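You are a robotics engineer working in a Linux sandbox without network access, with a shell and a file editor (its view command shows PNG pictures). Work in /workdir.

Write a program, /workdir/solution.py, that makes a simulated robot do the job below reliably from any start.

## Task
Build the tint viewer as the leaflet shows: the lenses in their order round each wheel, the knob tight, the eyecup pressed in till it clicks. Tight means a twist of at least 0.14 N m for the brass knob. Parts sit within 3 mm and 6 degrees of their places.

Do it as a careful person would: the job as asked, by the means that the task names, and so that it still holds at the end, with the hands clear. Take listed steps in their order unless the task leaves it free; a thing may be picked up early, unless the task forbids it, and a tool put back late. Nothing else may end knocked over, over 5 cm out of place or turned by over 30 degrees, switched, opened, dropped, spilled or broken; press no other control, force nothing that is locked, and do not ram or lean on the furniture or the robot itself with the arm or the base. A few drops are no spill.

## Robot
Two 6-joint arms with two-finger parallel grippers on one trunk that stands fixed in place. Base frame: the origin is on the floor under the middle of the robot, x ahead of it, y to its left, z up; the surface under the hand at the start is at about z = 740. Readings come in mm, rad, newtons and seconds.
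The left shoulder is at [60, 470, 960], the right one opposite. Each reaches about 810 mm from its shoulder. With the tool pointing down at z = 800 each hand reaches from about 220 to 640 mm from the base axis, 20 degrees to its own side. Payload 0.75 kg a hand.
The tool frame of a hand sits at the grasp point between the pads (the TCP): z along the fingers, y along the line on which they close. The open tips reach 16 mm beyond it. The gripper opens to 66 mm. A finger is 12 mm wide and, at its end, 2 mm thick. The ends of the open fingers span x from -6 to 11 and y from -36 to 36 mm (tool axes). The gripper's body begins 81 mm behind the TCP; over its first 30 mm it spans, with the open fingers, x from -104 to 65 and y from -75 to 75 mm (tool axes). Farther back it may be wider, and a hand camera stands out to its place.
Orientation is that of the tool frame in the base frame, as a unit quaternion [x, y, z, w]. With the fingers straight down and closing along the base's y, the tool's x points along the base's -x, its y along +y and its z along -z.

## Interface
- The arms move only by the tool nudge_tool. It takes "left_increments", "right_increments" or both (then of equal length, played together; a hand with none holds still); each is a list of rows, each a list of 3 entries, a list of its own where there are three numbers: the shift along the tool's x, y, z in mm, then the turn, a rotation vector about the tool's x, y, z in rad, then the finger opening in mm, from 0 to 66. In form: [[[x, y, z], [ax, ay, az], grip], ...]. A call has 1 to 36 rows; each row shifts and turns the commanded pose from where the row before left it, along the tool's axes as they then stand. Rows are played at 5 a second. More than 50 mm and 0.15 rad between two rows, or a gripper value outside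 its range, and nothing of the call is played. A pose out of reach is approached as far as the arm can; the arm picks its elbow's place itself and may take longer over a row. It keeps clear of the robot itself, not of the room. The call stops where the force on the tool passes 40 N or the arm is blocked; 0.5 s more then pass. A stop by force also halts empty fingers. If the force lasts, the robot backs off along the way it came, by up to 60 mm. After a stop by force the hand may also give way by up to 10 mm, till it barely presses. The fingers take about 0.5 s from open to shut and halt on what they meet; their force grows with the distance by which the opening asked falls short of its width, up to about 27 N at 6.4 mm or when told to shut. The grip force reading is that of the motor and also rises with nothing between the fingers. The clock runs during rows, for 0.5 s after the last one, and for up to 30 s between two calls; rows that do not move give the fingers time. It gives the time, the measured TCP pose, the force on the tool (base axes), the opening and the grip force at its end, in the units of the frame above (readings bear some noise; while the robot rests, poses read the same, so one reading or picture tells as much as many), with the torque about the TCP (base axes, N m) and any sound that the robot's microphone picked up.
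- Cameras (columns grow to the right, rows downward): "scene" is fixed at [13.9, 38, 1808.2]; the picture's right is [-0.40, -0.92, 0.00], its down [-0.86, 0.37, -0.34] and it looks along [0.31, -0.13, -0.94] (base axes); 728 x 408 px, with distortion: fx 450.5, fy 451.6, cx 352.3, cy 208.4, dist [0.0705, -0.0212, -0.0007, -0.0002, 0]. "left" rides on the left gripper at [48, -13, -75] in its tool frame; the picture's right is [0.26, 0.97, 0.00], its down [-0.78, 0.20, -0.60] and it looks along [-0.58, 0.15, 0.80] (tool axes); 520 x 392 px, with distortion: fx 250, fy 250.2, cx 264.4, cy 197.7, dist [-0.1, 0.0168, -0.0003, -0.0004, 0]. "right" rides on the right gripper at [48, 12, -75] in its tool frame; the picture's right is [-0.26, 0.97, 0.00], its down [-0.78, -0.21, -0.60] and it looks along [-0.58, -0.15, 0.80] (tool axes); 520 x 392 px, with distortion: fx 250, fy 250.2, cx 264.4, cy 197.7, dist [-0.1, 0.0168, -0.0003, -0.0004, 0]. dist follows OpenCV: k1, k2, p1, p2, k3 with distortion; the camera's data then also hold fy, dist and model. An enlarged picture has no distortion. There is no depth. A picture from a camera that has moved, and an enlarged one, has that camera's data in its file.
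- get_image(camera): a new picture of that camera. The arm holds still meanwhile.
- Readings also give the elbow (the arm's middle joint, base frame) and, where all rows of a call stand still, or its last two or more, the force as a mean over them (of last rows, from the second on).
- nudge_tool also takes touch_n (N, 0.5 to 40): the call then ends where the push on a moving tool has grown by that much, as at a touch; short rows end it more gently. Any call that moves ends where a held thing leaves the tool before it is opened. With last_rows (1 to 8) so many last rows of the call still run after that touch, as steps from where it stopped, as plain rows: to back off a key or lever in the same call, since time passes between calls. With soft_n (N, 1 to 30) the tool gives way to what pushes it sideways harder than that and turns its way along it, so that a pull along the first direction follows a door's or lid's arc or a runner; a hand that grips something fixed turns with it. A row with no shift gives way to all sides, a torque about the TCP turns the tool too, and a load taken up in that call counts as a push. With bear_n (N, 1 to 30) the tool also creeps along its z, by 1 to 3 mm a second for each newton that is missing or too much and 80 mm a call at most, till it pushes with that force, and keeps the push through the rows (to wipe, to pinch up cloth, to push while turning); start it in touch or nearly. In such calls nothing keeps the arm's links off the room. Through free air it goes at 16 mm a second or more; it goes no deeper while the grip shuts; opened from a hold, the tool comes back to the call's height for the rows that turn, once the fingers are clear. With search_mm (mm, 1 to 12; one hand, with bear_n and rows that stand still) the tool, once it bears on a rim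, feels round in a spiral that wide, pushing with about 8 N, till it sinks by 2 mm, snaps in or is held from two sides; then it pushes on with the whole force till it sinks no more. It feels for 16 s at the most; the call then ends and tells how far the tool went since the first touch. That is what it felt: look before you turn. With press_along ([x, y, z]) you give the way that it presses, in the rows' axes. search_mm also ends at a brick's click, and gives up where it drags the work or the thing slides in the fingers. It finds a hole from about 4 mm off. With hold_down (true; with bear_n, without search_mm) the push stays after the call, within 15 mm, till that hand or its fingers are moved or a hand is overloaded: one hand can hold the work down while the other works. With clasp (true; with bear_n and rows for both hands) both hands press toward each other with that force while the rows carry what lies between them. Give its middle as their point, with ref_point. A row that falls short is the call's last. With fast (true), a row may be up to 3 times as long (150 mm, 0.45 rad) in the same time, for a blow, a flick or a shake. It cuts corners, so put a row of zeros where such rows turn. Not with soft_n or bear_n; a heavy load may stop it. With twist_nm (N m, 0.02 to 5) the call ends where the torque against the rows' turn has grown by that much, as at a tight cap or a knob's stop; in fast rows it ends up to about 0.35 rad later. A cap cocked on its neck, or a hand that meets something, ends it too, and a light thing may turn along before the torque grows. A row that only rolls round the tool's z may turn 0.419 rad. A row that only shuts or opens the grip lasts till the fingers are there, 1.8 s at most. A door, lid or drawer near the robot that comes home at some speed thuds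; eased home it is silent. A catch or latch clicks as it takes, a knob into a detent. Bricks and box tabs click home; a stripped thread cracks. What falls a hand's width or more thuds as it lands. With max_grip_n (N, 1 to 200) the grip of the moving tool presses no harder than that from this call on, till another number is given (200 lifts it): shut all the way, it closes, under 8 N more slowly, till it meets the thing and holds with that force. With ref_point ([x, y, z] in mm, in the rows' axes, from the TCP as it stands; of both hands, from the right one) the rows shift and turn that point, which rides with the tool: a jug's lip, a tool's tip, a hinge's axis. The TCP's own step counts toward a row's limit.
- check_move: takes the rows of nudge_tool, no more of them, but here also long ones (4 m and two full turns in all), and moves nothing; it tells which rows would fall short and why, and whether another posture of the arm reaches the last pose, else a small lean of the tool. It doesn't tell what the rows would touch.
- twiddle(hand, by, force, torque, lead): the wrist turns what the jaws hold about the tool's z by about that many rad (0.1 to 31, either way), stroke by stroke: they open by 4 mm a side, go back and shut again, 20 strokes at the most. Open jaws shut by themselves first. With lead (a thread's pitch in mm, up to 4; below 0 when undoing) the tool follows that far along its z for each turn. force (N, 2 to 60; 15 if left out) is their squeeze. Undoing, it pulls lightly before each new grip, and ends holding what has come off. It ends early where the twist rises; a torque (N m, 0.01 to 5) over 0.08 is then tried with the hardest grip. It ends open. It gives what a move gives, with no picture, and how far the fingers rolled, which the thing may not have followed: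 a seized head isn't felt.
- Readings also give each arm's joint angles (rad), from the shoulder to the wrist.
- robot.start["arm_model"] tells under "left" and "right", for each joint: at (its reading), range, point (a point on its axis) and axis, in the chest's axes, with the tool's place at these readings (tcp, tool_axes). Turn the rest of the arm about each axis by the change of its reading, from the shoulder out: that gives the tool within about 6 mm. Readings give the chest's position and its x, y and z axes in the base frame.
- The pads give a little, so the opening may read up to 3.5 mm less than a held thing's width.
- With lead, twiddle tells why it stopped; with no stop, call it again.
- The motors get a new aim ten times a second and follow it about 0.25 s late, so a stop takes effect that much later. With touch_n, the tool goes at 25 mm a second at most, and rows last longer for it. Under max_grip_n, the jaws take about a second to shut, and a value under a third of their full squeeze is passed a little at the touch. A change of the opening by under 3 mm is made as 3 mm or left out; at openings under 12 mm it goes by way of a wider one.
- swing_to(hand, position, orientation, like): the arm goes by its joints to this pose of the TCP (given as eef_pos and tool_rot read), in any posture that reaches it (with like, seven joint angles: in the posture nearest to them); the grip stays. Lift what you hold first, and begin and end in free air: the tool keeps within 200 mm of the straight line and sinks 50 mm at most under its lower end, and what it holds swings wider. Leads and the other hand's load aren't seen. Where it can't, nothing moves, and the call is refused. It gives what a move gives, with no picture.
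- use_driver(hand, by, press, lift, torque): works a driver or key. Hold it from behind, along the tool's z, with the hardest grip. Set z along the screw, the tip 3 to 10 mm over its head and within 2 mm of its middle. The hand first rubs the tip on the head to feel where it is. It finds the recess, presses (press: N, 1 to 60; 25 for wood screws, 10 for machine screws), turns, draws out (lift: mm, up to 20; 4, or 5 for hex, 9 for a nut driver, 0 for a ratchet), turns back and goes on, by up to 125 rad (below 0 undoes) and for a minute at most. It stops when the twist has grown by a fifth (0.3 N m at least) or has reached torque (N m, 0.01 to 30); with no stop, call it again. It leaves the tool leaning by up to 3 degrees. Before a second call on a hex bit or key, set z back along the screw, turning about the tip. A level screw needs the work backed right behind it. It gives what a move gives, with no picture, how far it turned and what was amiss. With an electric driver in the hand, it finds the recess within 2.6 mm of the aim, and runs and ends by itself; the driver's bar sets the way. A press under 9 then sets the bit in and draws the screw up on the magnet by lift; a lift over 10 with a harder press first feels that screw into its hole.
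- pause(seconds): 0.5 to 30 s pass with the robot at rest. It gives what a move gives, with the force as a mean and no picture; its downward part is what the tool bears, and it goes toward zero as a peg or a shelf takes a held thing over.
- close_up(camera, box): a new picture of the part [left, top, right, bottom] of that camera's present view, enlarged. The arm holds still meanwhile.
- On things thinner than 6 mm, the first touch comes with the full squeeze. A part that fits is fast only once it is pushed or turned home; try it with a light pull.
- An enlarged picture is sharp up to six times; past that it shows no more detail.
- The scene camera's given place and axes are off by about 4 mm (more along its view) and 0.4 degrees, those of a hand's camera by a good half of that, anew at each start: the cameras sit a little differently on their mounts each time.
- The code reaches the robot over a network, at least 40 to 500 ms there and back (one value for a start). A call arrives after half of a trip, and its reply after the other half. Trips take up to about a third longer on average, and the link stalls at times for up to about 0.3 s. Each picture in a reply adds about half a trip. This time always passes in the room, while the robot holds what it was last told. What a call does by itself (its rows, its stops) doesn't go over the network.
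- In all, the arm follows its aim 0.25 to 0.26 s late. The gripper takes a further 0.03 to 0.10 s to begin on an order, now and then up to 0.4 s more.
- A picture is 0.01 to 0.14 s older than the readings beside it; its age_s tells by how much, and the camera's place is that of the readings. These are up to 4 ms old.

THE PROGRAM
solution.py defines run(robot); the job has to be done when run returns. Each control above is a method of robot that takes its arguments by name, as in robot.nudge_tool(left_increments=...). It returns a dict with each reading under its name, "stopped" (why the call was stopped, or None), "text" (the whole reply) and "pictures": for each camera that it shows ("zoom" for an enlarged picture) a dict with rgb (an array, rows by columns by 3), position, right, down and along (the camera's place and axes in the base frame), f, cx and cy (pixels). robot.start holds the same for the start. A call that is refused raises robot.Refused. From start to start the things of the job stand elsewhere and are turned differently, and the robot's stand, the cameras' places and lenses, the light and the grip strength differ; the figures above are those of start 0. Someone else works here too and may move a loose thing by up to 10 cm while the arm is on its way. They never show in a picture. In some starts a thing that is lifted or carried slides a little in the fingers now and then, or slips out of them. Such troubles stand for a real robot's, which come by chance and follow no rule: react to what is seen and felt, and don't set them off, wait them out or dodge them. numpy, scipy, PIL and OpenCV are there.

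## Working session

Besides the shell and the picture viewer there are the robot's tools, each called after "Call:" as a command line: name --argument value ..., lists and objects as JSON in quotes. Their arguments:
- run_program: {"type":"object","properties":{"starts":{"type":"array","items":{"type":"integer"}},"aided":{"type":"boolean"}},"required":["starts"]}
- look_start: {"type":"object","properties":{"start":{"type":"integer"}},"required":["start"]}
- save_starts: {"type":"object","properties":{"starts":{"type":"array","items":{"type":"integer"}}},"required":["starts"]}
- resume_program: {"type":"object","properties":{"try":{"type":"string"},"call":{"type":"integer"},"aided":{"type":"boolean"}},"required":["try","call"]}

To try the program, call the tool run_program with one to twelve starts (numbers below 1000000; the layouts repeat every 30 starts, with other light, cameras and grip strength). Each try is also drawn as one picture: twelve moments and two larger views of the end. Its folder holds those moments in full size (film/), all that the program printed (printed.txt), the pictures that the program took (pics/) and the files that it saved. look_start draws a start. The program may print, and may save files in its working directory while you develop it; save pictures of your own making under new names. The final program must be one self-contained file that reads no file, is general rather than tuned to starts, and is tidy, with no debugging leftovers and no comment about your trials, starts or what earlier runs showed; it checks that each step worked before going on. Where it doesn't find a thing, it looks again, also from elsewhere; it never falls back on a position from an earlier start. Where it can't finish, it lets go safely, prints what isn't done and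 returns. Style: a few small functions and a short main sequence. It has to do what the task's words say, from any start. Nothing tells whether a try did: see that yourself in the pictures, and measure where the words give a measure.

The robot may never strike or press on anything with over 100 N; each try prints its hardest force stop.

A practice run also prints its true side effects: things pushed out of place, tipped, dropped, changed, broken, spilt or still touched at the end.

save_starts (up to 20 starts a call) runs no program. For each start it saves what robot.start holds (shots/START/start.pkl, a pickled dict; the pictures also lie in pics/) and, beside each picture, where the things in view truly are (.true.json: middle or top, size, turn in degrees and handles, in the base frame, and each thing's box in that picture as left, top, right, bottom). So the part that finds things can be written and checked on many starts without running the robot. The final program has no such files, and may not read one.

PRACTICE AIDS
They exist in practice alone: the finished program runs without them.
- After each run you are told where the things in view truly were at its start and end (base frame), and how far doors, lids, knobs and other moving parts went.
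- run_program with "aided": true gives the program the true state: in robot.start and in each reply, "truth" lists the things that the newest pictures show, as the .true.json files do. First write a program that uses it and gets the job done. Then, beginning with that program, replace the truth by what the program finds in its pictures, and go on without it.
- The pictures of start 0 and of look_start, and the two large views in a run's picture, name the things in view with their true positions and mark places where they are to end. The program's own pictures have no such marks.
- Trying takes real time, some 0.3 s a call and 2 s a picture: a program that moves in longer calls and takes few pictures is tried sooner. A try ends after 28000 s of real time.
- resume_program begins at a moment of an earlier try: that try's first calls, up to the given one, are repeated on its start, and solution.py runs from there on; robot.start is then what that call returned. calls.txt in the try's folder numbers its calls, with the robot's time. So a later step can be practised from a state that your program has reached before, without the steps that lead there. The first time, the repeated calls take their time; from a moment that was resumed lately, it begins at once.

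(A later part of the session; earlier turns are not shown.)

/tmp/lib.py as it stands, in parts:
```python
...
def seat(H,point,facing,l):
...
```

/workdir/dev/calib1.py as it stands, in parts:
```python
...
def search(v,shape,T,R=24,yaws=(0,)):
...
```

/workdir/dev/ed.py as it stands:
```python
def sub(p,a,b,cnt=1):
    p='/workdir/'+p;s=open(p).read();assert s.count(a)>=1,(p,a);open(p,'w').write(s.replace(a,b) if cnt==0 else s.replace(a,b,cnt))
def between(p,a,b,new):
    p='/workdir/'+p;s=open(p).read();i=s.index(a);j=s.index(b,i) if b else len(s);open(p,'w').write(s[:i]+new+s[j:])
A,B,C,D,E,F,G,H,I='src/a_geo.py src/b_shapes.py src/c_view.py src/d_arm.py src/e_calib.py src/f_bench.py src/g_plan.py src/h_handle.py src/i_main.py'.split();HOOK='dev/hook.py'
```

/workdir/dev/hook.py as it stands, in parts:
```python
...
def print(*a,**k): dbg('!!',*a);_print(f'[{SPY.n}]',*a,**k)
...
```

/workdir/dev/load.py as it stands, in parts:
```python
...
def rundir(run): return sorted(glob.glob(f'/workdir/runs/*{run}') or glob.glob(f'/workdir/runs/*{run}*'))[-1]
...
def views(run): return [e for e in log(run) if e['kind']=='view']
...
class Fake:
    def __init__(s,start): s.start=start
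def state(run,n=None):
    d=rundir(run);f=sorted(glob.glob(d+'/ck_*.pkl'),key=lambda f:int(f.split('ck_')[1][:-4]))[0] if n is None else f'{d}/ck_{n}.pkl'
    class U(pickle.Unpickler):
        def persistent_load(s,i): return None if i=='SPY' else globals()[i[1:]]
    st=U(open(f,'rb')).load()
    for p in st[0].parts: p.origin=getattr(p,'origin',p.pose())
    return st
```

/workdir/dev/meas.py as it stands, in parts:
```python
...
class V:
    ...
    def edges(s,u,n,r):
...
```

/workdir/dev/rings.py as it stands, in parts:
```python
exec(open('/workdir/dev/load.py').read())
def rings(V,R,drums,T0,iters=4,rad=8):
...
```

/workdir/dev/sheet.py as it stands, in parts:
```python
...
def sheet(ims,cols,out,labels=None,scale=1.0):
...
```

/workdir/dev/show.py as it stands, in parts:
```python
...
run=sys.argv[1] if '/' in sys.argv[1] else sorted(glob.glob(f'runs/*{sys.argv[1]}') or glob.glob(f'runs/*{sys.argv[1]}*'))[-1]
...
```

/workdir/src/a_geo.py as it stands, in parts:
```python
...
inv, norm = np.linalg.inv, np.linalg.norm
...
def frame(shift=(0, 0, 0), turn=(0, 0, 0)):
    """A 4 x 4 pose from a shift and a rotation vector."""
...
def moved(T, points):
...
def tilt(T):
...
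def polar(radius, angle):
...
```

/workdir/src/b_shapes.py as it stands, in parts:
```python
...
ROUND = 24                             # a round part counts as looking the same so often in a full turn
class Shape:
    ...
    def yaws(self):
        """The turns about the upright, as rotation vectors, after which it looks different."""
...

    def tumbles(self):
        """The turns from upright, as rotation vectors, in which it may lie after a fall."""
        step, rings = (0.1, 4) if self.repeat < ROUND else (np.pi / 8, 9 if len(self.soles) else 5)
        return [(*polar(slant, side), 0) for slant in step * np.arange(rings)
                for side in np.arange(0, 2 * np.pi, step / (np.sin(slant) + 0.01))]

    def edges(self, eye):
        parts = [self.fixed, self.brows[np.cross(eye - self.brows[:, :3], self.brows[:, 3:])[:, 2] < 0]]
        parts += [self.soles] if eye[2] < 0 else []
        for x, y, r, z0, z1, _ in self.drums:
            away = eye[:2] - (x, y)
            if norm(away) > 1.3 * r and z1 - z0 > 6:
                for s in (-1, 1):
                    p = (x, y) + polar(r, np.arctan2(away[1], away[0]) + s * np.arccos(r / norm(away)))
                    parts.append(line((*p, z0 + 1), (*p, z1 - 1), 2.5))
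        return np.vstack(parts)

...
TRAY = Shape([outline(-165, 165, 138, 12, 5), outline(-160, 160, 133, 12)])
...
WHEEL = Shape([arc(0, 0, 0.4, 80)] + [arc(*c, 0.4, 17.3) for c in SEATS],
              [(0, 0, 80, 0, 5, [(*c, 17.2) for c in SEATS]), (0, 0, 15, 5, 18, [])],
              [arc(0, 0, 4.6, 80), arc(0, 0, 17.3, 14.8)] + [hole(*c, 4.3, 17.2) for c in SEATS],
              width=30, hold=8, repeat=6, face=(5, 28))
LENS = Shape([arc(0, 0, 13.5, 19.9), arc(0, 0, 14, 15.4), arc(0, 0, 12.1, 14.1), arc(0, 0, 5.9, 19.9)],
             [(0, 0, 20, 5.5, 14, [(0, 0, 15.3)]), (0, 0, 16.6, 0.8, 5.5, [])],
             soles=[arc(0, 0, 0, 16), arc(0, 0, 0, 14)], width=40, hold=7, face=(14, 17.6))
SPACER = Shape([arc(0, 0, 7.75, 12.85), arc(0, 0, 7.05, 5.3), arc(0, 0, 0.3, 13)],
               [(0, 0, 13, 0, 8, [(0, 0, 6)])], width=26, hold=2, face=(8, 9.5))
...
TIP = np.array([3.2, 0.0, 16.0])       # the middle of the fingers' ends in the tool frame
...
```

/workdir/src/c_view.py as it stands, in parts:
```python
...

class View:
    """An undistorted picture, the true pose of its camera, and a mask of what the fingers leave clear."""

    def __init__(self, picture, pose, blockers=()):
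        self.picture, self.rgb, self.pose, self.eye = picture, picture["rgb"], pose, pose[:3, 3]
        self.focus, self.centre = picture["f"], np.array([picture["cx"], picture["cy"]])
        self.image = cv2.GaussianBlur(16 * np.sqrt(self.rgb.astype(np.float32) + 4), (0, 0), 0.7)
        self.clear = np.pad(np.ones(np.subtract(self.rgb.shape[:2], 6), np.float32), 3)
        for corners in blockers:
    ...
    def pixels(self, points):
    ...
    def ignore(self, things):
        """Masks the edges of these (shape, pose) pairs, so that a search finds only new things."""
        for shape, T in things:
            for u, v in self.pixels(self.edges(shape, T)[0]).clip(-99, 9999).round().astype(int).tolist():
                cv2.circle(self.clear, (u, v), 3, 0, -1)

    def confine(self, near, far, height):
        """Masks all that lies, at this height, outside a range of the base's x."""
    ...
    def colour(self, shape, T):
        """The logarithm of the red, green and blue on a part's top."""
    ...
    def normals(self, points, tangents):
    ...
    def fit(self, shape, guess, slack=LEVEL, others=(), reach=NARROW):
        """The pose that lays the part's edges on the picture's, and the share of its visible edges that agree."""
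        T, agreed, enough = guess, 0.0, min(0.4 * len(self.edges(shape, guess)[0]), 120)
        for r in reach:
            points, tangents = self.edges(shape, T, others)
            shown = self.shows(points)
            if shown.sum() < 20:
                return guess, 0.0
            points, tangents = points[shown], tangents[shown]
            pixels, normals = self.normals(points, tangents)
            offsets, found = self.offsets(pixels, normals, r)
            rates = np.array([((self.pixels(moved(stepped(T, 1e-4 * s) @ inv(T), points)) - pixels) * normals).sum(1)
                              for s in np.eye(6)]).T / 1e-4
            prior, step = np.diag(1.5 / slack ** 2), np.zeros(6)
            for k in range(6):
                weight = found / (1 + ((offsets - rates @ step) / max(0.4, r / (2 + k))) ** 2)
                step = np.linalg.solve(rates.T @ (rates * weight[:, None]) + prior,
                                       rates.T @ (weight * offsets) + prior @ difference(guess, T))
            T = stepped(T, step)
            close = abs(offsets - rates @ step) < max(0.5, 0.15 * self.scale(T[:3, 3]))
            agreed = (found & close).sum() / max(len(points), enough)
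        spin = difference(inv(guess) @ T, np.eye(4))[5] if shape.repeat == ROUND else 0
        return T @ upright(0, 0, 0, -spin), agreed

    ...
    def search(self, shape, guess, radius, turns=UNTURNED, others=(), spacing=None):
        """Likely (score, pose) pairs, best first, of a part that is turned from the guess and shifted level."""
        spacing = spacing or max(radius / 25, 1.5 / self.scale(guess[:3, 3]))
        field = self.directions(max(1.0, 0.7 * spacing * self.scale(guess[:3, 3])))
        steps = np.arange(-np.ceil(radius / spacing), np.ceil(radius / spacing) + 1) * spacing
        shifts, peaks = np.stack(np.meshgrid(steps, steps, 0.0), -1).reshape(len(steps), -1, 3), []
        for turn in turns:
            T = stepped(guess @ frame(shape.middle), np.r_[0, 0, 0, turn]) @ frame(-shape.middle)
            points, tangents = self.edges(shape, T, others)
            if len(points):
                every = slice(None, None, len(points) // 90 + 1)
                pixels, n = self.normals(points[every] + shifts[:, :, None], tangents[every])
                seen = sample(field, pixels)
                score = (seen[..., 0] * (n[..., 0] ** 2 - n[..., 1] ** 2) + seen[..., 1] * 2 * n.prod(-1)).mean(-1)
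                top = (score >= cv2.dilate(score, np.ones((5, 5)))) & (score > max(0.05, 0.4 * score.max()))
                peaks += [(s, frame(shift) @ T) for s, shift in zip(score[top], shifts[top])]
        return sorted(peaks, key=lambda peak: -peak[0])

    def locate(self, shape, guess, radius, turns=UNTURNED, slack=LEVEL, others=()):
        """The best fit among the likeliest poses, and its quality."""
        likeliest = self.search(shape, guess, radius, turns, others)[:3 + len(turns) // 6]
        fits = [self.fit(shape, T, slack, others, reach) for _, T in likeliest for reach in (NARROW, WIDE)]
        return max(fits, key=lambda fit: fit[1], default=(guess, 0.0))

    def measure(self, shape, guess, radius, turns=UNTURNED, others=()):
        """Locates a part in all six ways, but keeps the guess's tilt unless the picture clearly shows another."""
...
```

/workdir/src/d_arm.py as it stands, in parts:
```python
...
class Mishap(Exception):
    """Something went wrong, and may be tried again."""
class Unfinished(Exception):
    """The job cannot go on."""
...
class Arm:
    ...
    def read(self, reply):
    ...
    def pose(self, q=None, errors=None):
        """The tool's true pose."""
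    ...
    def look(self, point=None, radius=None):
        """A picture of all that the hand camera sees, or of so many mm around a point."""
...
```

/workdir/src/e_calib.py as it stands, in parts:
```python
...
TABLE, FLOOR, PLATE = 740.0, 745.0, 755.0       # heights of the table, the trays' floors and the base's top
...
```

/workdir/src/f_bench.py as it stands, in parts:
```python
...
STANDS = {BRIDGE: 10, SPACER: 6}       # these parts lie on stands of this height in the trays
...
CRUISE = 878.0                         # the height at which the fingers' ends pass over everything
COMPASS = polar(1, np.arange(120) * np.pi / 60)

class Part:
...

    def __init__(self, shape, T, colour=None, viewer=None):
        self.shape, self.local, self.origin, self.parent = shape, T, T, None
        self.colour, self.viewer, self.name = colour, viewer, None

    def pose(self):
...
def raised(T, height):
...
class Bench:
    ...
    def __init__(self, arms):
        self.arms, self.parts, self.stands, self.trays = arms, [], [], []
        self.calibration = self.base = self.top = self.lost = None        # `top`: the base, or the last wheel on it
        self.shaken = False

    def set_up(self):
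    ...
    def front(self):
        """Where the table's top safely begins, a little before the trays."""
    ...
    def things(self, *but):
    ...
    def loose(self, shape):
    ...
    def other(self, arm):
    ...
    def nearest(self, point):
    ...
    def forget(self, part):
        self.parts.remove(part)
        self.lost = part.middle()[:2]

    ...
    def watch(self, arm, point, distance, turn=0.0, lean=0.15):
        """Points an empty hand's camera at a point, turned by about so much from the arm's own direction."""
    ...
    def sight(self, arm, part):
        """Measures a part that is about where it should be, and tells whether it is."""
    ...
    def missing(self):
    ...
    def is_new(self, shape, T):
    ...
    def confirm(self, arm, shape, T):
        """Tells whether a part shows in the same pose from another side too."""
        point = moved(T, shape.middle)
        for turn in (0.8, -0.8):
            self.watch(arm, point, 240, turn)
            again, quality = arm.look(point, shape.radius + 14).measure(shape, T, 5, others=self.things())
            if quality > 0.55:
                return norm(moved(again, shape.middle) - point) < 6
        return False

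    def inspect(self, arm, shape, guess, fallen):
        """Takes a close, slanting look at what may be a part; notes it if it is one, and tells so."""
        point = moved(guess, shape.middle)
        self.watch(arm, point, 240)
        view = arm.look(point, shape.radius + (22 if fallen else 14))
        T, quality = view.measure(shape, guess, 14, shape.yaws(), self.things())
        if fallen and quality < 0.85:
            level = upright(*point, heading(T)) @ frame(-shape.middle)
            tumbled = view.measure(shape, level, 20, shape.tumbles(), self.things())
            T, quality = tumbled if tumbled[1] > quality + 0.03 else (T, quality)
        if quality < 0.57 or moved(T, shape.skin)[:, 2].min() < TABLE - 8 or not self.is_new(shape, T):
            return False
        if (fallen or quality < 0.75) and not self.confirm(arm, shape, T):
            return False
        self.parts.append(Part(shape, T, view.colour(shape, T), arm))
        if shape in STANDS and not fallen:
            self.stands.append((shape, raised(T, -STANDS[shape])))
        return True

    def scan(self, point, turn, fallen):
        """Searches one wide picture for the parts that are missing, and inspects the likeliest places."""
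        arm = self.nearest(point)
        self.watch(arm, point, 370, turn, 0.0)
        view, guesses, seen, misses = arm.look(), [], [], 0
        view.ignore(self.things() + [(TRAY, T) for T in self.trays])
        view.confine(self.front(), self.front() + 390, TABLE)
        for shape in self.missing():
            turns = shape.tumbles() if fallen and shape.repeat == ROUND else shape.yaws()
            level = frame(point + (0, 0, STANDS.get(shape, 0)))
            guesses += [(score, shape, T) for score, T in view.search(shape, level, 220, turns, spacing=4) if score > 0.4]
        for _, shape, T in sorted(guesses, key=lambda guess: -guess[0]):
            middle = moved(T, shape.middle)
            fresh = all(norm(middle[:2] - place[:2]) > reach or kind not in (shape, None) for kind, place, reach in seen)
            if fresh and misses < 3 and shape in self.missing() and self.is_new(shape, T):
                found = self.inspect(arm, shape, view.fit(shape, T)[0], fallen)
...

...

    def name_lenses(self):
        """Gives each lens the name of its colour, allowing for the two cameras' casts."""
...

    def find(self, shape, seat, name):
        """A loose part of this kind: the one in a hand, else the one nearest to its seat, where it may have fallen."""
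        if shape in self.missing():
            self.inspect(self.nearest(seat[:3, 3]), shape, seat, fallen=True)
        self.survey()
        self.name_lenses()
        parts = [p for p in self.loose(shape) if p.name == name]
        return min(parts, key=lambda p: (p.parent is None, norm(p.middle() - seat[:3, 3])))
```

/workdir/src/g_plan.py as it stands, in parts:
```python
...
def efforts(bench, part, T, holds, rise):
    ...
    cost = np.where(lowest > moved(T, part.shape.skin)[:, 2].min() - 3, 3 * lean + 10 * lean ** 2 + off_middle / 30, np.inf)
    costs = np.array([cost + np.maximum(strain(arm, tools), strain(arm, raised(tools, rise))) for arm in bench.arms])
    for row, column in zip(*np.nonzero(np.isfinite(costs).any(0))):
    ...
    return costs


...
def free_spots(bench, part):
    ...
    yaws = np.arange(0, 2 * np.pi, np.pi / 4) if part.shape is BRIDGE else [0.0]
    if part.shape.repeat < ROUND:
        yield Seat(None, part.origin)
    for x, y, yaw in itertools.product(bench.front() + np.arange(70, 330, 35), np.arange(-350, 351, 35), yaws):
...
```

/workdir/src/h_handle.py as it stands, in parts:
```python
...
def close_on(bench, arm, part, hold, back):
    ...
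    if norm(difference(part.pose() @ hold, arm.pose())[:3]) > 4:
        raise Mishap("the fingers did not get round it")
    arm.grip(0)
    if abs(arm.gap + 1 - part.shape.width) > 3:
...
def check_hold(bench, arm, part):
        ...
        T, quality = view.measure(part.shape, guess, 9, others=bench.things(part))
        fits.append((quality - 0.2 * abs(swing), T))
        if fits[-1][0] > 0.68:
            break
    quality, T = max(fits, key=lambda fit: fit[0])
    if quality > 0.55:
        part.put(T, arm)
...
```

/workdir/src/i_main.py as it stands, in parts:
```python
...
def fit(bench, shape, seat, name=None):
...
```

```bash
cd /workdir && python3 dev/show.py 031_start44 | awk '$3>=190 && $3<=362' | cut -d' ' -f3- | tr '\n' ';' | cut -c1-1800; echo; awk -F'[][ ]' '$2>=186 && $2<=290' runs/031_start44/dbg.txt | grep "route\|FAULT\|inspect\|sight" | cut -c1-130; python3 dev/show.py 031_start44 | head -24 | cut -d' ' -f3- | tr '\n' ';' | cut -c1-900
```

```text
193 {'WHEEL': 0.79};207 {'WHEEL': 0.13};210 {'WHEEL': 0.49};212 {'WHEEL': 0.75};214 {'WHEEL': 0.72};216 {'WHEEL': 0.78};222 {'WHEEL': 0.75};226 {'WHEEL': 0.62};227 {'?': 0.28};230 {'?': 0.78};233 {'?': 0.33};247 {'WHEEL': 0.65};249 {'LENS': 0.91};255 {'LENS': 0.93};259 {'LENS': 0.88};260 {'?': 0.45};263 {'?': 0.8};267 {'?': 0.78};274 {'LENS': 0.89};276 {'LENS': 0.96};282 {'LENS': 0.97};286 {'LENS': 0.87};287 {'?': 0.74};294 {'LENS': 0.83};297 {'LENS': 0.91};303 {'LENS': 0.91};308 {'LENS': 0.92};309 {'?': 0.77};316 {'LENS': 0.93};318 {'LENS': 0.93};324 {'LENS': 0.93};328 {'LENS': 0.92};329 {'?': 0.8};337 {'LENS': 0.95};340 {'LENS': 0.19};349 {'LENS': 0.58};351 {'LENS': 0.36};353 {'LENS': 0.48};356 {'LENS': 0.27};358 {'LENS': 0.87};360 {'LENS': 0.88};362 {'LENS': 0.92};

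[187 314s]   sight WHEEL [-0.4  0.3  1.2] [-0.   0.  -0.1] 0.88
[193 321s]   sight WHEEL [0.1 0.3 0. ] [0. 0. 0.] 0.79
[196 328s] FAULT WHEEL None [462. 171. 781.] base [321. -15.]
[207 345s] inspect WHEEL [321. -15. 763.] 0.13 
[214 364s] inspect WHEEL [477. 216. 745.] 0.72 + [476. 217. 757.] tilt 6.5
[214 364s] route left lean 0.0 facing -16 -56 from [476. 217. 755.] to [321. -15. 763.] 
[216 367s]   sight WHEEL [ 0.1 -0.4  0.1] [0. 0. 0.] 0.78
[222 374s]   sight WHEEL [0.4 0.  0.1] [-0.  -0.  -0.1] 0.75
[247 428s]   sight WHEEL [ 0.  -0.4  1.1] [ 0.  -0.   0.1] 0.65
[247 428s] route left lean 0.0 facing -45 -26 from [353. 209. 746.] to [375. -12. 763.] 
[249 433s]   sight LENS [-0.1  0.4 -0.1] [ 0.  0. -0.] 0.91
[255 440s]   sight LENS [-0.2 -0.2 -0.5] [0. 0. 0.] 0.93
[274 481s]   sight LENS [-0.2 -2.  -0.1] [ 0. -0. -0.] 0.89
[274 481s] route left lean 0.0 facing -30 -101 from [298. 275. 746.] to [345.  33. 765.] 
[276 486s]   sight LENS [ 1.  -1.6  0.3] [ 0.  0. -0.] 0.96
[282 493s]   sight LENS [-0.1  0.6 -0.5] [ 0.  0. -0.] 0.97
6 {'WHEEL': 0.96};6 {'?': 0.97};8 {'WHEEL': 0.92};10 {'WHEEL': 0.97};12 {'WHEEL': 0.97};14 {'WHEEL': 0.96};16 {'BASE': 0.71};18 {'BASE': 0.65};20 {'BASE': 0.71};23 {'WHEEL': 0.97};23 {'?': 0.98};25 {'WHEEL': 0.95};27 {'WHEEL': 0.96};29 {'WHEEL': 0.96};31 {'WHEEL': 0.97};33 {'BASE': 0.86};35 {'BASE': 0.8};38 {'TRAY': 0.5};41 {'TRAY': 0.68};44 {'KNOB': 0.61, 'LENS': 0.72, 'SPACER': 0.71, 'EYECUP': 0.43};46 {'KNOB': 0.51};48 {'LENS': 0.88};50 {'LENS': 0.9};52 {'LENS': 0.9};
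```

```bash
cd /workdir && python3 dev/show.py 031_start44 "c[44,210,247,260,340,356]" 3 1 raw
```

```text
467
```

View /workdir/v/a.png

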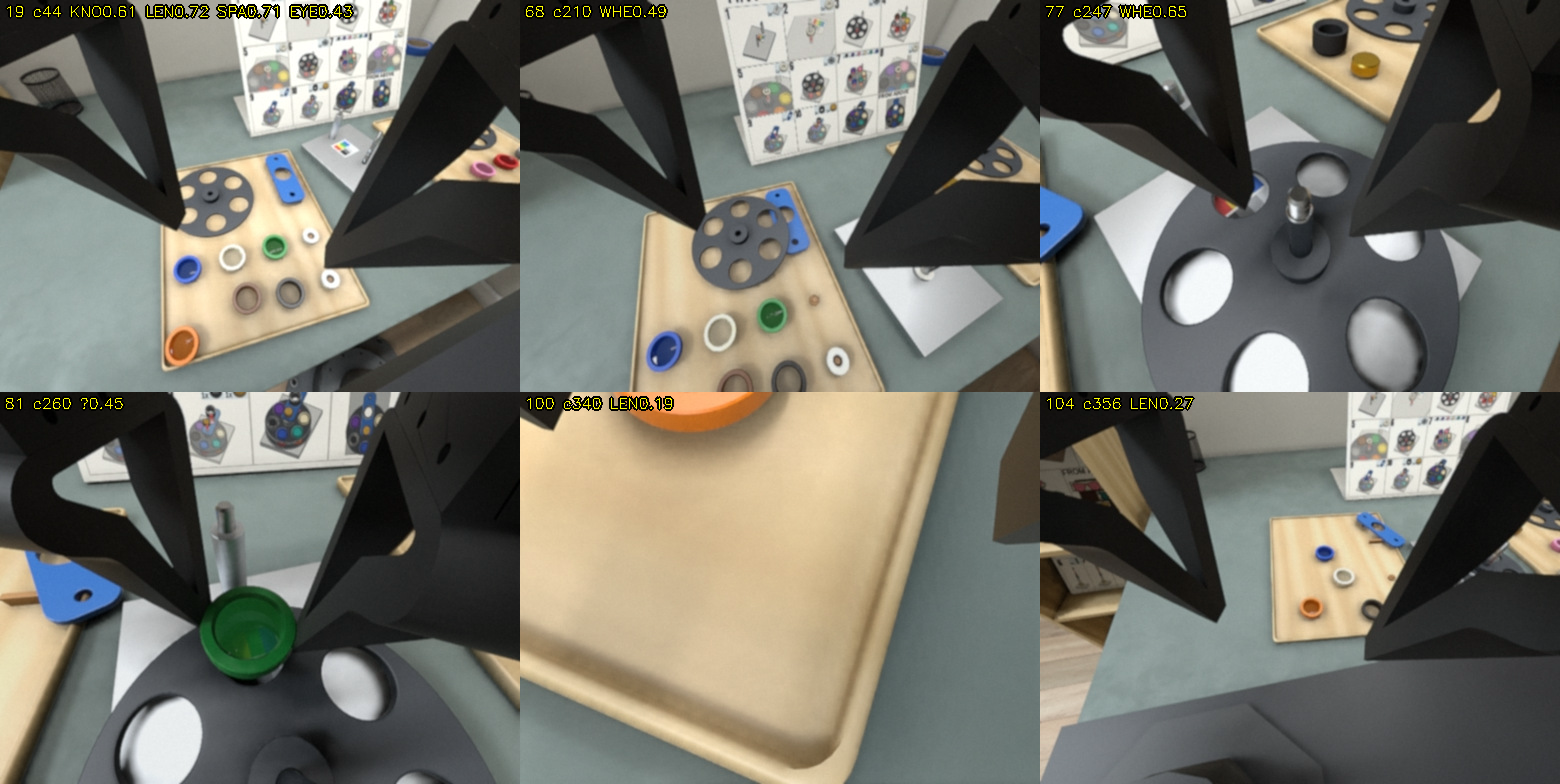

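```bash
cd /workdir && f(){ echo "--- $1"; awk -F'[][ ]' -v a=$2 -v b=$3 '$2>=a && $2<=b' runs/031_start$1/dbg.txt | grep "route\|FAULT\|inspect\|sight\|confirm" | cut -c1-120 | head -${4:-12}; }; f 31 755 800 7; f 36 388 440 14; f 39 476 525; f 41 424 460 7; f 42 758 800 10; f 48 484 540 14; f 45 660 695
```

```text
--- 31
[755 1478s]   sight BRIDGE [-0.1 -0.  -0.1] [-0.   0.   0.1] 0.92
[759 1492s] FAULT BRIDGE None [332. -35. 852.] base [385. -49.]
[770 1515s] inspect BRIDGE [333. -35. 816.] 0.49 
[782 1561s] inspect BRIDGE [505. 126. 755.] 0.31 
--- 36
[388 638s]   sight SPACER [ 0.1 -0.2 -1.4] [-0. -0. -0.] 0.92
[391 645s] FAULT SPACER None [334.  34. 855.] base [332.  28.]
[401 657s] inspect SPACER [332.  28. 782.] 0.54 
[409 677s]   confirm False 0.38
[409 677s] inspect SPACER [476. 224. 752.] 0.38 
[411 682s] inspect SPACER [ 317. -184.  752.] 0.47 
[413 688s] inspect SPACER [314. 184. 755.] 0.81 
[417 700s] inspect SPACER [ 311. -158.  780.] 0.4 
[419 705s] inspect SPACER [455. 217. 779.] 0.49 
[421 711s] inspect SPACER [ 503. -187.  780.] 0.0 
[425 724s] inspect SPACER [319. 182. 753.] 0.81 
[427 729s] inspect SPACER [338. 233. 753.] 0.31 
[433 743s]   confirm False 0.57
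[433 743s] inspect SPACER [527. 170. 753.] 0.57 
--- 39
[476 824s]   sight LENS [-0.6 -0.1 -0.8] [-0.  0. -0.] 0.95
[479 832s] FAULT LENS black [262.  91. 819.] base [290.  38.]
[493 854s]   confirm False 0.47
[493 854s] inspect LENS [259.  82. 791.] 0.47 
[499 876s]   confirm True 0.87
[499 876s] inspect LENS [269. 138. 757.] 0.87 + [278. 134. 748.] tilt 179.6
[499 876s] route NONE [[  0.    -0.01  -1.  ]
[501 882s]   sight LENS [-0.8  0.  -0.6] [ 0. -0.  0.] 0.97
[507 889s]   sight LENS [-0.3  0.2 -0.4] [-0.  0. -0.] 0.98
[514 912s]   sight LENS NONE 0.33
[524 933s] route NONE [[  0.27  -0.01  -0.96]
--- 41
[424 695s]   sight WHEEL [0.1 0.3 0.5] [0. 0. 0.] 0.78
[427 704s] FAULT WHEEL None [433. -56. 855.] base [343.  25.]
[438 720s] inspect WHEEL [343.  25. 791.] 0.46 
--- 42
[758 1449s]   sight LENS [-0.2  0.2 -0.6] [-0.  0.  0.] 0.95
[761 1456s] FAULT LENS blue [291. -39. 857.] base [327. -51.]
[772 1473s] inspect LENS [273. -53. 791.] 0.51 
[776 1490s] inspect LENS [ 285. -239.  755.] 0.36 
[778 1498s] inspect LENS [383. 161. 747.] 0.29 
[784 1516s]   confirm False 0.01
[784 1516s] inspect LENS [499.  24. 755.] 0.01 
[792 1539s]   confirm False 0.0
[792 1539s] inspect LENS [491.  -4. 808.] 0.0 
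[798 1552s]   confirm False 0.0
--- 48
[484 826s]   sight SPACER [ 0.1  0.1 -0.6] [ 0. -0. -0.] 0.87
[487 832s] FAULT SPACER None [511. -56. 816.] base [386. -99.]
[497 844s] inspect SPACER [386. -99. 782.] 0.55 
[505 864s]   confirm False 0.28
[505 864s] inspect SPACER [ 490. -240.  753.] 0.28 
[511 875s]   confirm False 0.25
[511 875s] inspect SPACER [ 423. -240.  753.] 0.25 
[517 886s]   confirm False 0.36
[517 886s] inspect SPACER [539. -42. 753.] 0.36 
[521 896s] inspect SPACER [431. 109. 779.] 0.38 
[523 900s] inspect SPACER [535. -39. 780.] 0.55 
[525 904s] inspect SPACER [ 426. -179.  782.] 0.42 
[529 917s] inspect SPACER [458. 129. 752.] 0.44 
[535 930s]   confirm False 0.11
--- 45
[661 1303s]   sight BRIDGE [ 0.6 -0.2  0. ] [ 0.  -0.9 -0.1] 0.8
[664 1310s] FAULT BRIDGE None [558.  62. 825.] base [391. -51.]
[675 1331s] inspect BRIDGE [444. -52. 817.] 0.41 
[682 1354s]   confirm True 0.88
[682 1354s] inspect BRIDGE [569.  91. 755.] 0.88 + [575.  86. 752.] tilt 19.8
[682 1354s] route NONE [[  0.01  -0.34   0.94]
[684 1361s]   sight BRIDGE [-0.2 -0.8 -1. ] [ 0.  -0.2  0.4] 0.97
[693 1374s]   sight BRIDGE [-0.7  0.1  0.4] [ 0.  -0.1  0. ] 0.76
```

```bash
cd /workdir && cat > dev/multi.py <<'E'
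# python3 dev/multi.py cols scale run:call,call[:raw] ...
import sys,subprocess,cv2
sys.path.insert(0,'/workdir/dev');from sheet import sheet
ims=[]
for a in sys.argv[3:]:
    p=a.split(':');subprocess.run(['python3','dev/show.py',p[0],f'c[{p[1]}]','1','1']+p[2:],capture_output=True)
    im=cv2.imread('v/a.png');ims+=[im[k:k+392] for k in range(0,len(im),392)]
sheet(ims,int(sys.argv[1]),'v/a.png',['']*len(ims),float(sys.argv[2]))
E
python3 dev/multi.py 4 0.85 031_start31:770,772 031_start36:401,403 031_start41:438,440,441 031_start42:772,774 031_start48:513,515,523 031_start39:514,522 031_start45:693
```

```text
(no output)
```

View /workdir/v/a.png

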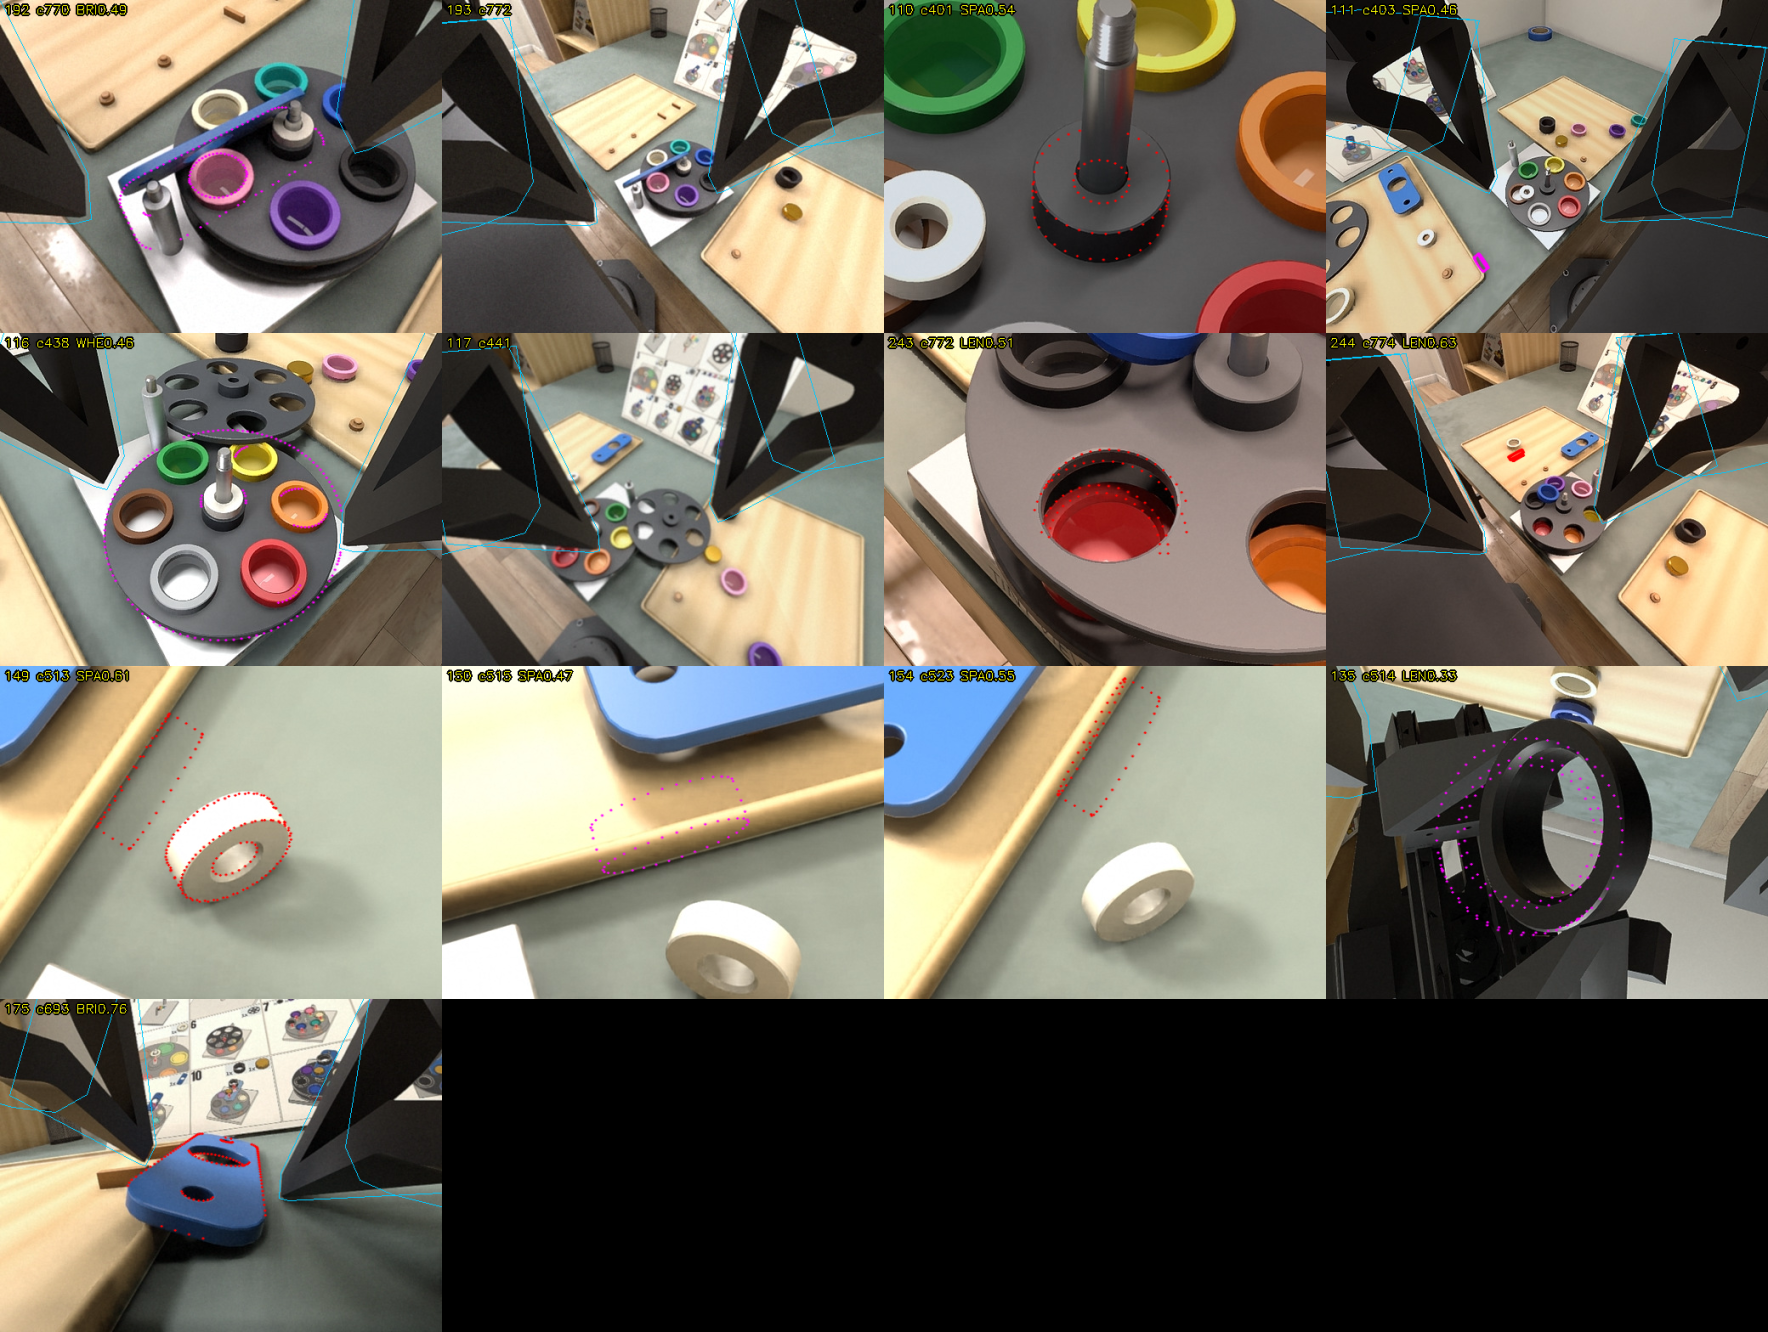

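```bash
cd /workdir && awk -F'[][ ]' '$2>=505 && $2<=536' runs/031_start39/dbg.txt | cut -c1-130; python3 dev/multi.py 4 0.8 031_start39:507,510,511,512,513,514,525,526,527,528,529,530,534
```

```text
[506 889s]   settle 0 [-0.7  0.6 -0.2] [ 0.1  0.3 -0.2]
[507 889s]   sight LENS [-0.3  0.2 -0.4] [-0.  0. -0.] 0.98
[508 891s]   grip 0 gap 38.5 [ 1.1 -1.3  0.1] [-0.4 -0.2  0.3]
[512 902s]   hold False [ 0.2  0.1 -0.1] [-0.  -0.   0.1] 0.6 gap 38.2
[514 912s]   sight LENS NONE 0.33
[515 914s]   grip 52 gap 51.2 [ 0.1  0.1 -0. ] [-0.  -0.  -0.1]
[520 929s] !! black lens: it is not where it was
[524 933s] route NONE [[  0.27  -0.01  -0.96]
[526 943s]   hold False [ 0.4 -0.4  0.3] [-0.1  0.1  0.1] 0.61 gap 38.2
[528 954s]   sight LENS NONE 0.32
[529 956s]   grip 52 gap 51.2 [0.3 0.  0.1] [ 0.  -0.1 -0.1]
[534 970s] !! black lens: it is not where it was
```

View /workdir/v/a.png

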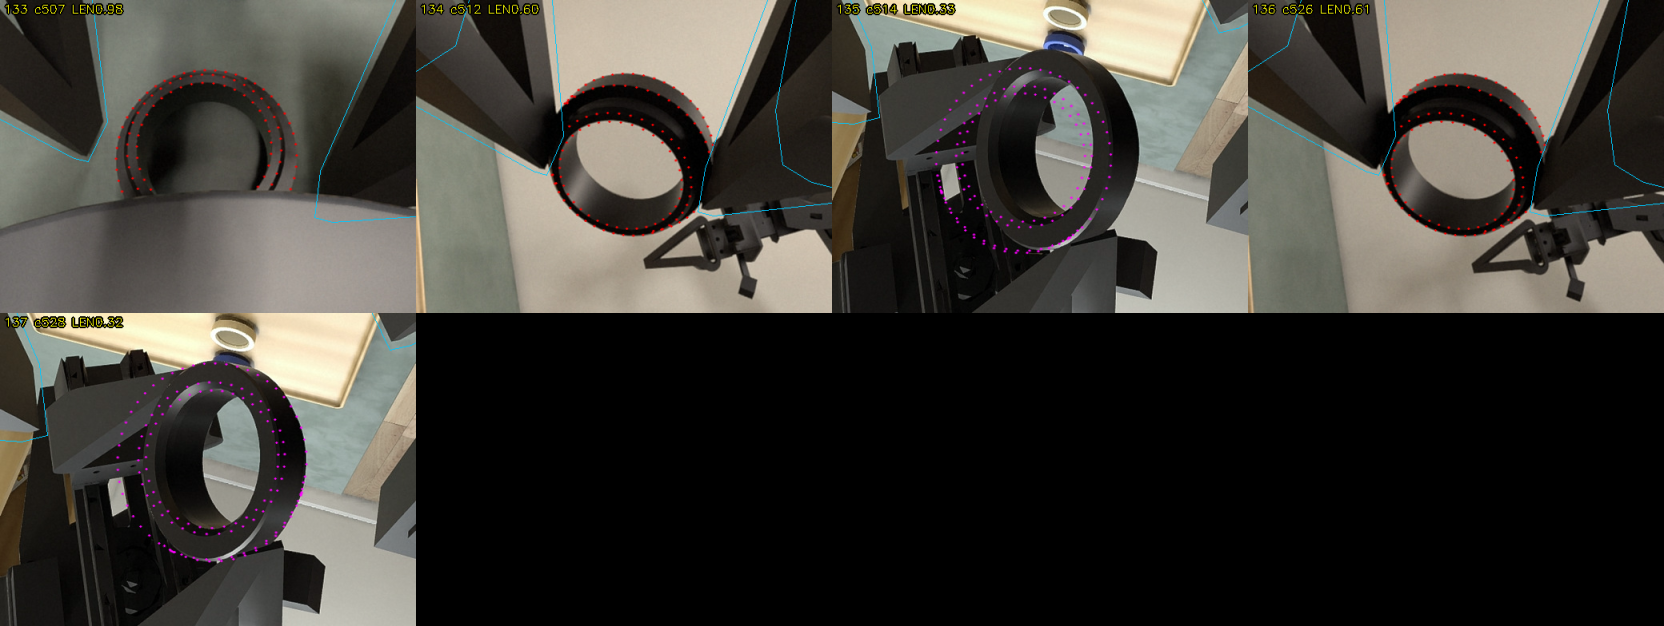

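```bash
cd /workdir && python3 - <<'E'
exec(open('dev/ed.py').read())
# tumbles with yaws
between(B,'    def tumbles(self)','    def edges(self','''    def tumbles(self):
        """The turns from upright, as rotation vectors, in which it may lie after a fall."""
        step, rings = (0.2, 3) if self.repeat < ROUND else (np.pi / 8, 9 if len(self.soles) else 5)
        slants = Rotation.from_rotvec([(*polar(slant, side), 0) for slant in step * np.arange(rings)
                                       for side in np.arange(0, 2 * np.pi, step / (np.sin(slant) + 0.01))])
        return np.vstack([(slants * Rotation.from_rotvec(yaw)).as_rotvec() for yaw in self.yaws()])

''')
sub(C,'class View:','''def balance(normals):
    """Weights that make all directions of edges count alike, so that one straight line cannot pass for a part."""
    weights = (normals @ inv(normals.T @ normals / len(normals) + 0.03 * np.eye(2)) * normals).sum(1) + 1e-9
    return weights / weights.mean()


class View:''')
sub(C,"agreed = (found & close).sum() / max(len(points), enough)","agreed = balance(normals) @ (found & close) / max(len(points), enough)")
sub(C,'''                score = (seen[..., 0] * (n[..., 0] ** 2 - n[..., 1] ** 2) + seen[..., 1] * 2 * n.prod(-1)).mean(-1)
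''','''                match = seen[..., 0] * (n[..., 0] ** 2 - n[..., 1] ** 2) + seen[..., 1] * 2 * n.prod(-1)
                score = match @ balance(n[len(n) // 2, len(n) // 2]) / match.shape[-1]
''')
sub(C,"[:3 + len(turns) // 6]","[:min(3 + len(turns) // 6, 16)]")
sub(C,'''        for shape, T in things:
            for u, v in self.pixels(self.edges(shape, T)[0]).clip(-99, 9999).round().astype(int).tolist():
''','''        for shape, T in things:
            points, _ = self.edges(shape, T, [other for other in things if other[1] is not T])
            for u, v in self.pixels(points).clip(-99, 9999).round().astype(int).tolist():
''')
sub(F,'''    def __init__(self, shape, T, colour=None, viewer=None):
        self.shape, self.local, self.origin, self.parent = shape, T, T, None
        self.colour, self.viewer, self.name = colour, viewer, None
''','''    def __init__(self, shape, T, colour=None, viewer=None, fallen=False):
        self.shape, self.local, self.origin, self.parent = shape, T, T, None
        self.colour, self.viewer, self.fallen, self.name = colour, viewer, fallen, None
''')
sub(F,'''        self.calibration = self.base = self.top = self.lost = None        # `top`: the base, or the last wheel on it
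        self.shaken = False
''','''        self.calibration = self.base = self.top = None        # `top`: the base, or the last wheel on it
        self.lost, self.blocked = [], []                      # where parts went missing; tool poses that did not work
        self.shaken = False
''')
sub(F,"self.lost = part.middle()[:2]","self.lost.append(part.middle())")
sub(F,'''measure(shape, T, 5, others=self.things())
            if quality > 0.55:
                return norm(moved(again, shape.middle) - point) < 6''','''measure(shape, T, 9, others=self.things())
            if quality > 0.52:
                return norm(moved(again, shape.middle) - point) < 9''')
sub(F,"if quality < 0.57 or moved","if quality < 0.52 or moved")
sub(F,"view.colour(shape, T), arm))","view.colour(shape, T), arm, fallen))")
between(F,'    def scan(self','    def name_lenses','''    def guesses(self, view, point, fallen):
        """The (shape, pose) pairs of what may be missing parts in a picture of this point, likeliest first."""
        view.ignore(self.things() + [(TRAY, T) for T in self.trays])
        view.confine(self.front(), self.front() + 390, TABLE)
        guesses = []
        for shape in self.missing():
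            if fallen:
                peaks = view.search(shape, frame(point), 135, shape.tumbles(), spacing=2 + shape.radius / 20)
            else:
                peaks = view.search(shape, raised(frame(point), STANDS.get(shape, 0)), 220, shape.yaws(), spacing=4)
            guesses += [(score, shape, T) for score, T in peaks if score > (0.3 if fallen else 0.4)]
        return [guess[1:] for guess in sorted(guesses, key=lambda guess: -guess[0])]

    def scan(self, point, turn, fallen):
        """Searches one picture for the parts that are missing, and inspects the likeliest places."""
        arm, seen, misses = self.nearest(point), [], 0
        self.watch(arm, point, 370, turn, 0.0)
        view = arm.look(point, 110) if fallen else arm.look()
        for shape, T in self.guesses(view, point, fallen):
            middle = moved(T, shape.middle)[:2]
            fresh = all(norm(middle - place) > reach or kind not in (shape, None) for kind, place, reach in seen)
            if fresh and misses < 3 and shape in self.missing() and self.is_new(shape, T):
                found = self.inspect(arm, shape, T if fallen else view.fit(shape, T)[0], fallen)
                seen.append((None if found else shape, middle, shape.radius + 8))
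                misses += not found

    def viewpoints(self):
        """Where to look and how: wide over the trays, or closely where a part was lost; then closely everywhere."""
        middle = np.mean([T[1, 3] for T in self.trays])
        near = [np.r_[lost[:2], FLOOR] for lost in self.lost] + [self.top.pose()[:3, 3] + (0, 0, 12)]
        grid = [np.r_[self.front() + x, middle + y, FLOOR] for x in (90, 270) for y in range(-380, 381, 190)]
        if self.lost:
            near, grid = (sorted(points, key=lambda point: norm(point - self.lost[0])) for points in (near, grid))
            yield from ((point, turn, True) for turn in (0, 0.9, -0.9) for point in near)
        else:
            for x, y, turn in OVERVIEW:
                yield from ((T[:3, 3] + (x, y * s, FLOOR - TABLE), turn * s, False) for T, s in zip(self.trays, (1, -1)))
        yield from ((point, turn, True) for turn in (0.4, -0.6) for point in grid)

    def review_lenses(self):
        """Checks that no lens has been moved and so been counted twice."""
        for lens in sorted(self.loose(LENS), key=lambda lens: lens.middle()[1]):
            arm = self.nearest(lens.middle())
            self.watch(arm, lens.middle(), 240)
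            if not self.sight(arm, lens):
                self.forget(lens)

    def survey(self):
        """Looks from one place after the other until all parts are known."""
        for point, turn, fallen in self.viewpoints():
            if self.missing():
                self.scan(point, turn, fallen)
        if self.missing():
            raise Unfinished("a part is nowhere to be seen")
        self.lost = []
        if any(lens.name is None for lens in self.loose(LENS)):
            self.review_lenses()
            if self.missing():
                raise Mishap("a lens has been moved")
            self.name_lenses()

''')
sub(F,'''        self.survey()
        self.name_lenses()
        parts = [p for p in self.loose(shape) if p.name == name]
        return min(parts, key=lambda p: (p.parent is None, norm(p.middle() - seat[:3, 3])))''','''        self.survey()
        parts = [p for p in self.loose(shape) if p.name == name]
        return min(parts, key=lambda p: (p.parent is None, not p.fallen, norm(p.middle() - seat[:3, 3])))''')
sub(F,'"""A loose part of this kind: the one in a hand, else the one nearest to its seat, where it may have fallen."""','"""A loose part of this kind: the one in a hand, else one that has fallen, else the nearest to its seat."""')
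sub(F,"COMPASS =","OVERVIEW = [(-20, 0, 0), (0, -100, 0.5), (-60, 80, -0.6), (-60, -190, 0), (60, 0, 1), (60, -190, -0.6)]\nCOMPASS =")
sub(G,'''    costs = np.array([cost + np.maximum''','''    cost += sum(10 * (abs((tools - blocked) * (40, 40, 40, 1)).max((-1, -2)) < 14) for blocked in bench.blocked)
    costs = np.array([cost + np.maximum''')
sub(G,"    if part.shape.repeat < ROUND:\n        yield","    if part.shape.repeat < ROUND and not part.fallen:\n        yield")
sub(H,'''> 4:
        raise Mishap("the fingers did not get round it")''','''> 4:
        bench.blocked.append(T)
        raise Mishap("the fingers did not get round it")''')
sub(H,'''        fits.append((quality - 0.2 * abs(swing), T))
        if fits[-1][0] > 0.68:
            break
    quality, T = max(fits, key=lambda fit: fit[0])
''','''        fits.append((quality - 0.2 * abs(swing), quality, T))
        if fits[-1][0] > 0.68:
            break
    _, quality, T = max(fits, key=lambda fit: fit[0])
''')
sub(HOOK,"    for p in st[0].parts: p.origin=getattr(p,'origin',p.pose())\n","    for p in st[0].parts: p.fallen=getattr(p,'fallen',False)\n    if not hasattr(st[0],'blocked'): st[0].blocked=[];st[0].lost=[]\n")
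sub('dev/load.py',"    for p in st[0].parts: p.origin=getattr(p,'origin',p.pose())\n","    for p in st[0].parts: p.fallen=getattr(p,'fallen',False)\n    if not hasattr(st[0],'blocked'): st[0].blocked=[];st[0].lost=[]\n")
E
cat >> dev/load.py <<'E'
def before(run,n):
    return state(run,max(k for k in (int(f.split('ck_')[1][:-4]) for f in glob.glob(rundir(run)+'/ck_*.pkl')) if k<=n))[0]
def aimed(v,b,z):
    a=min(b.arms,key=lambda a:norm(a.shoulder-v.eye));d=v.pose[:3,:3]@moved(inv(a.camera),TIP);return v.eye+d*(z-v.eye[2])/d[2]
E
cat > /tmp/s.py <<'E'
exec(open('/workdir/dev/load.py').read())
import time
for s,n0,shape,true,src in ((41,428,WHEEL,(436,-67,773),(533,-290)),(48,488,SPACER,(537,-43,753),(459,34)),(36,392,SPACER,(346,65,782),(339,-94)),(42,762,LENS,(322,-13,810),(407,282))):
    run=f'031_start{s}';b=before(run,n0);b.forget(min(b.loose(shape),key=lambda p:norm(p.middle()[:2]-src)))
    V=[e for e in views(run) if e['n']>n0 and e['pic']['f']<(600 if shape is WHEEL else 300)][:5]
    for e in V:
        v=view(e);t=time.time();pt=np.r_[true[:2],745 if true[2]<780 else b.top.pose()[2,3]+12]
        v.ignore(b.things()+[(TRAY,T) for T in b.trays]);v.confine(b.front(),b.front()+390,TABLE)
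        P=v.search(shape,frame(pt),135,shape.tumbles(),spacing=2+shape.radius/20);out=[]
        for sc,T in P:
            m=moved(T,shape.middle)
            if sc>.2 and all(norm(m[:2]-o[1])>shape.radius+8 for o in out): out.append((round(float(sc),2),m[:2].round(),round(np.degrees(tilt(T)))))
        print(s,e['n'],'%.0fs'%(time.time()-t),[(sc,int(norm(m-true[:2])),t) for sc,m,t in out[:5]],flush=True)
E
python3 /tmp/s.py
```

```text
41 438 4s [(0.4, 38, 0), (0.35, 127, 0), (0.27, 138, 23), (0.24, 75, 11), (0.21, 126, 23)]
41 441 4s [(0.4, 13, 11), (0.27, 131, 11)]
41 444 4s [(0.32, 30, 11), (0.21, 144, 23)]
41 447 4s [(0.41, 6, 11)]
41 450 4s [(0.35, 26, 11), (0.23, 127, 11)]
48 499 4s [(0.55, 9, 68), (0.43, 106, 68), (0.38, 69, 23), (0.31, 170, 45), (0.31, 26, 67)]
48 519 4s [(0.57, 4, 45), (0.47, 108, 90), (0.31, 72, 45), (0.27, 162, 68), (0.27, 149, 90)]
48 527 4s [(0.52, 9, 68), (0.44, 105, 0), (0.42, 123, 90), (0.4, 115, 90), (0.35, 173, 45)]
48 543 4s [(0.45, 107, 23), (0.33, 117, 68), (0.26, 69, 68), (0.23, 174, 68), (0.23, 118, 68)]
48 553 4s [(0.46, 117, 68), (0.45, 12, 90), (0.44, 177, 90), (0.42, 110, 68), (0.39, 115, 45)]
36 403 4s [(0.42, 181, 67), (0.36, 37, 0), (0.36, 144, 45), (0.35, 131, 23), (0.34, 88, 90)]
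36 415 4s [(0.36, 37, 0), (0.35, 183, 67), (0.33, 88, 68), (0.32, 78, 68), (0.32, 140, 90)]
36 423 4s [(0.54, 114, 68), (0.36, 44, 23), (0.34, 82, 45), (0.32, 100, 68), (0.32, 5, 23)]
36 435 4s [(0.54, 115, 68), (0.32, 3, 45), (0.32, 45, 23), (0.31, 82, 90), (0.3, 97, 67)]
36 447 4s [(0.65, 130, 90), (0.51, 129, 68), (0.48, 127, 90), (0.45, 3, 45), (0.44, 139, 90)]
42 774 5s [(0.38, 116, 135), (0.36, 39, 23), (0.33, 156, 135), (0.33, 132, 90), (0.33, 122, 135)]
42 786 5s [(0.46, 40, 113), (0.39, 132, 45), (0.34, 130, 90), (0.32, 114, 112), (0.31, 103, 45)]
42 802 6s [(0.39, 63, 135), (0.39, 96, 90), (0.37, 135, 135), (0.35, 45, 158), (0.29, 74, 0)]
42 810 6s [(0.4, 130, 45), (0.36, 48, 68), (0.3, 32, 68), (0.28, 47, 68), (0.28, 36, 23)]
42 822 6s [(0.4, 33, 113), (0.38, 97, 45), (0.37, 86, 90), (0.35, 136, 67), (0.32, 124, 113)]
```

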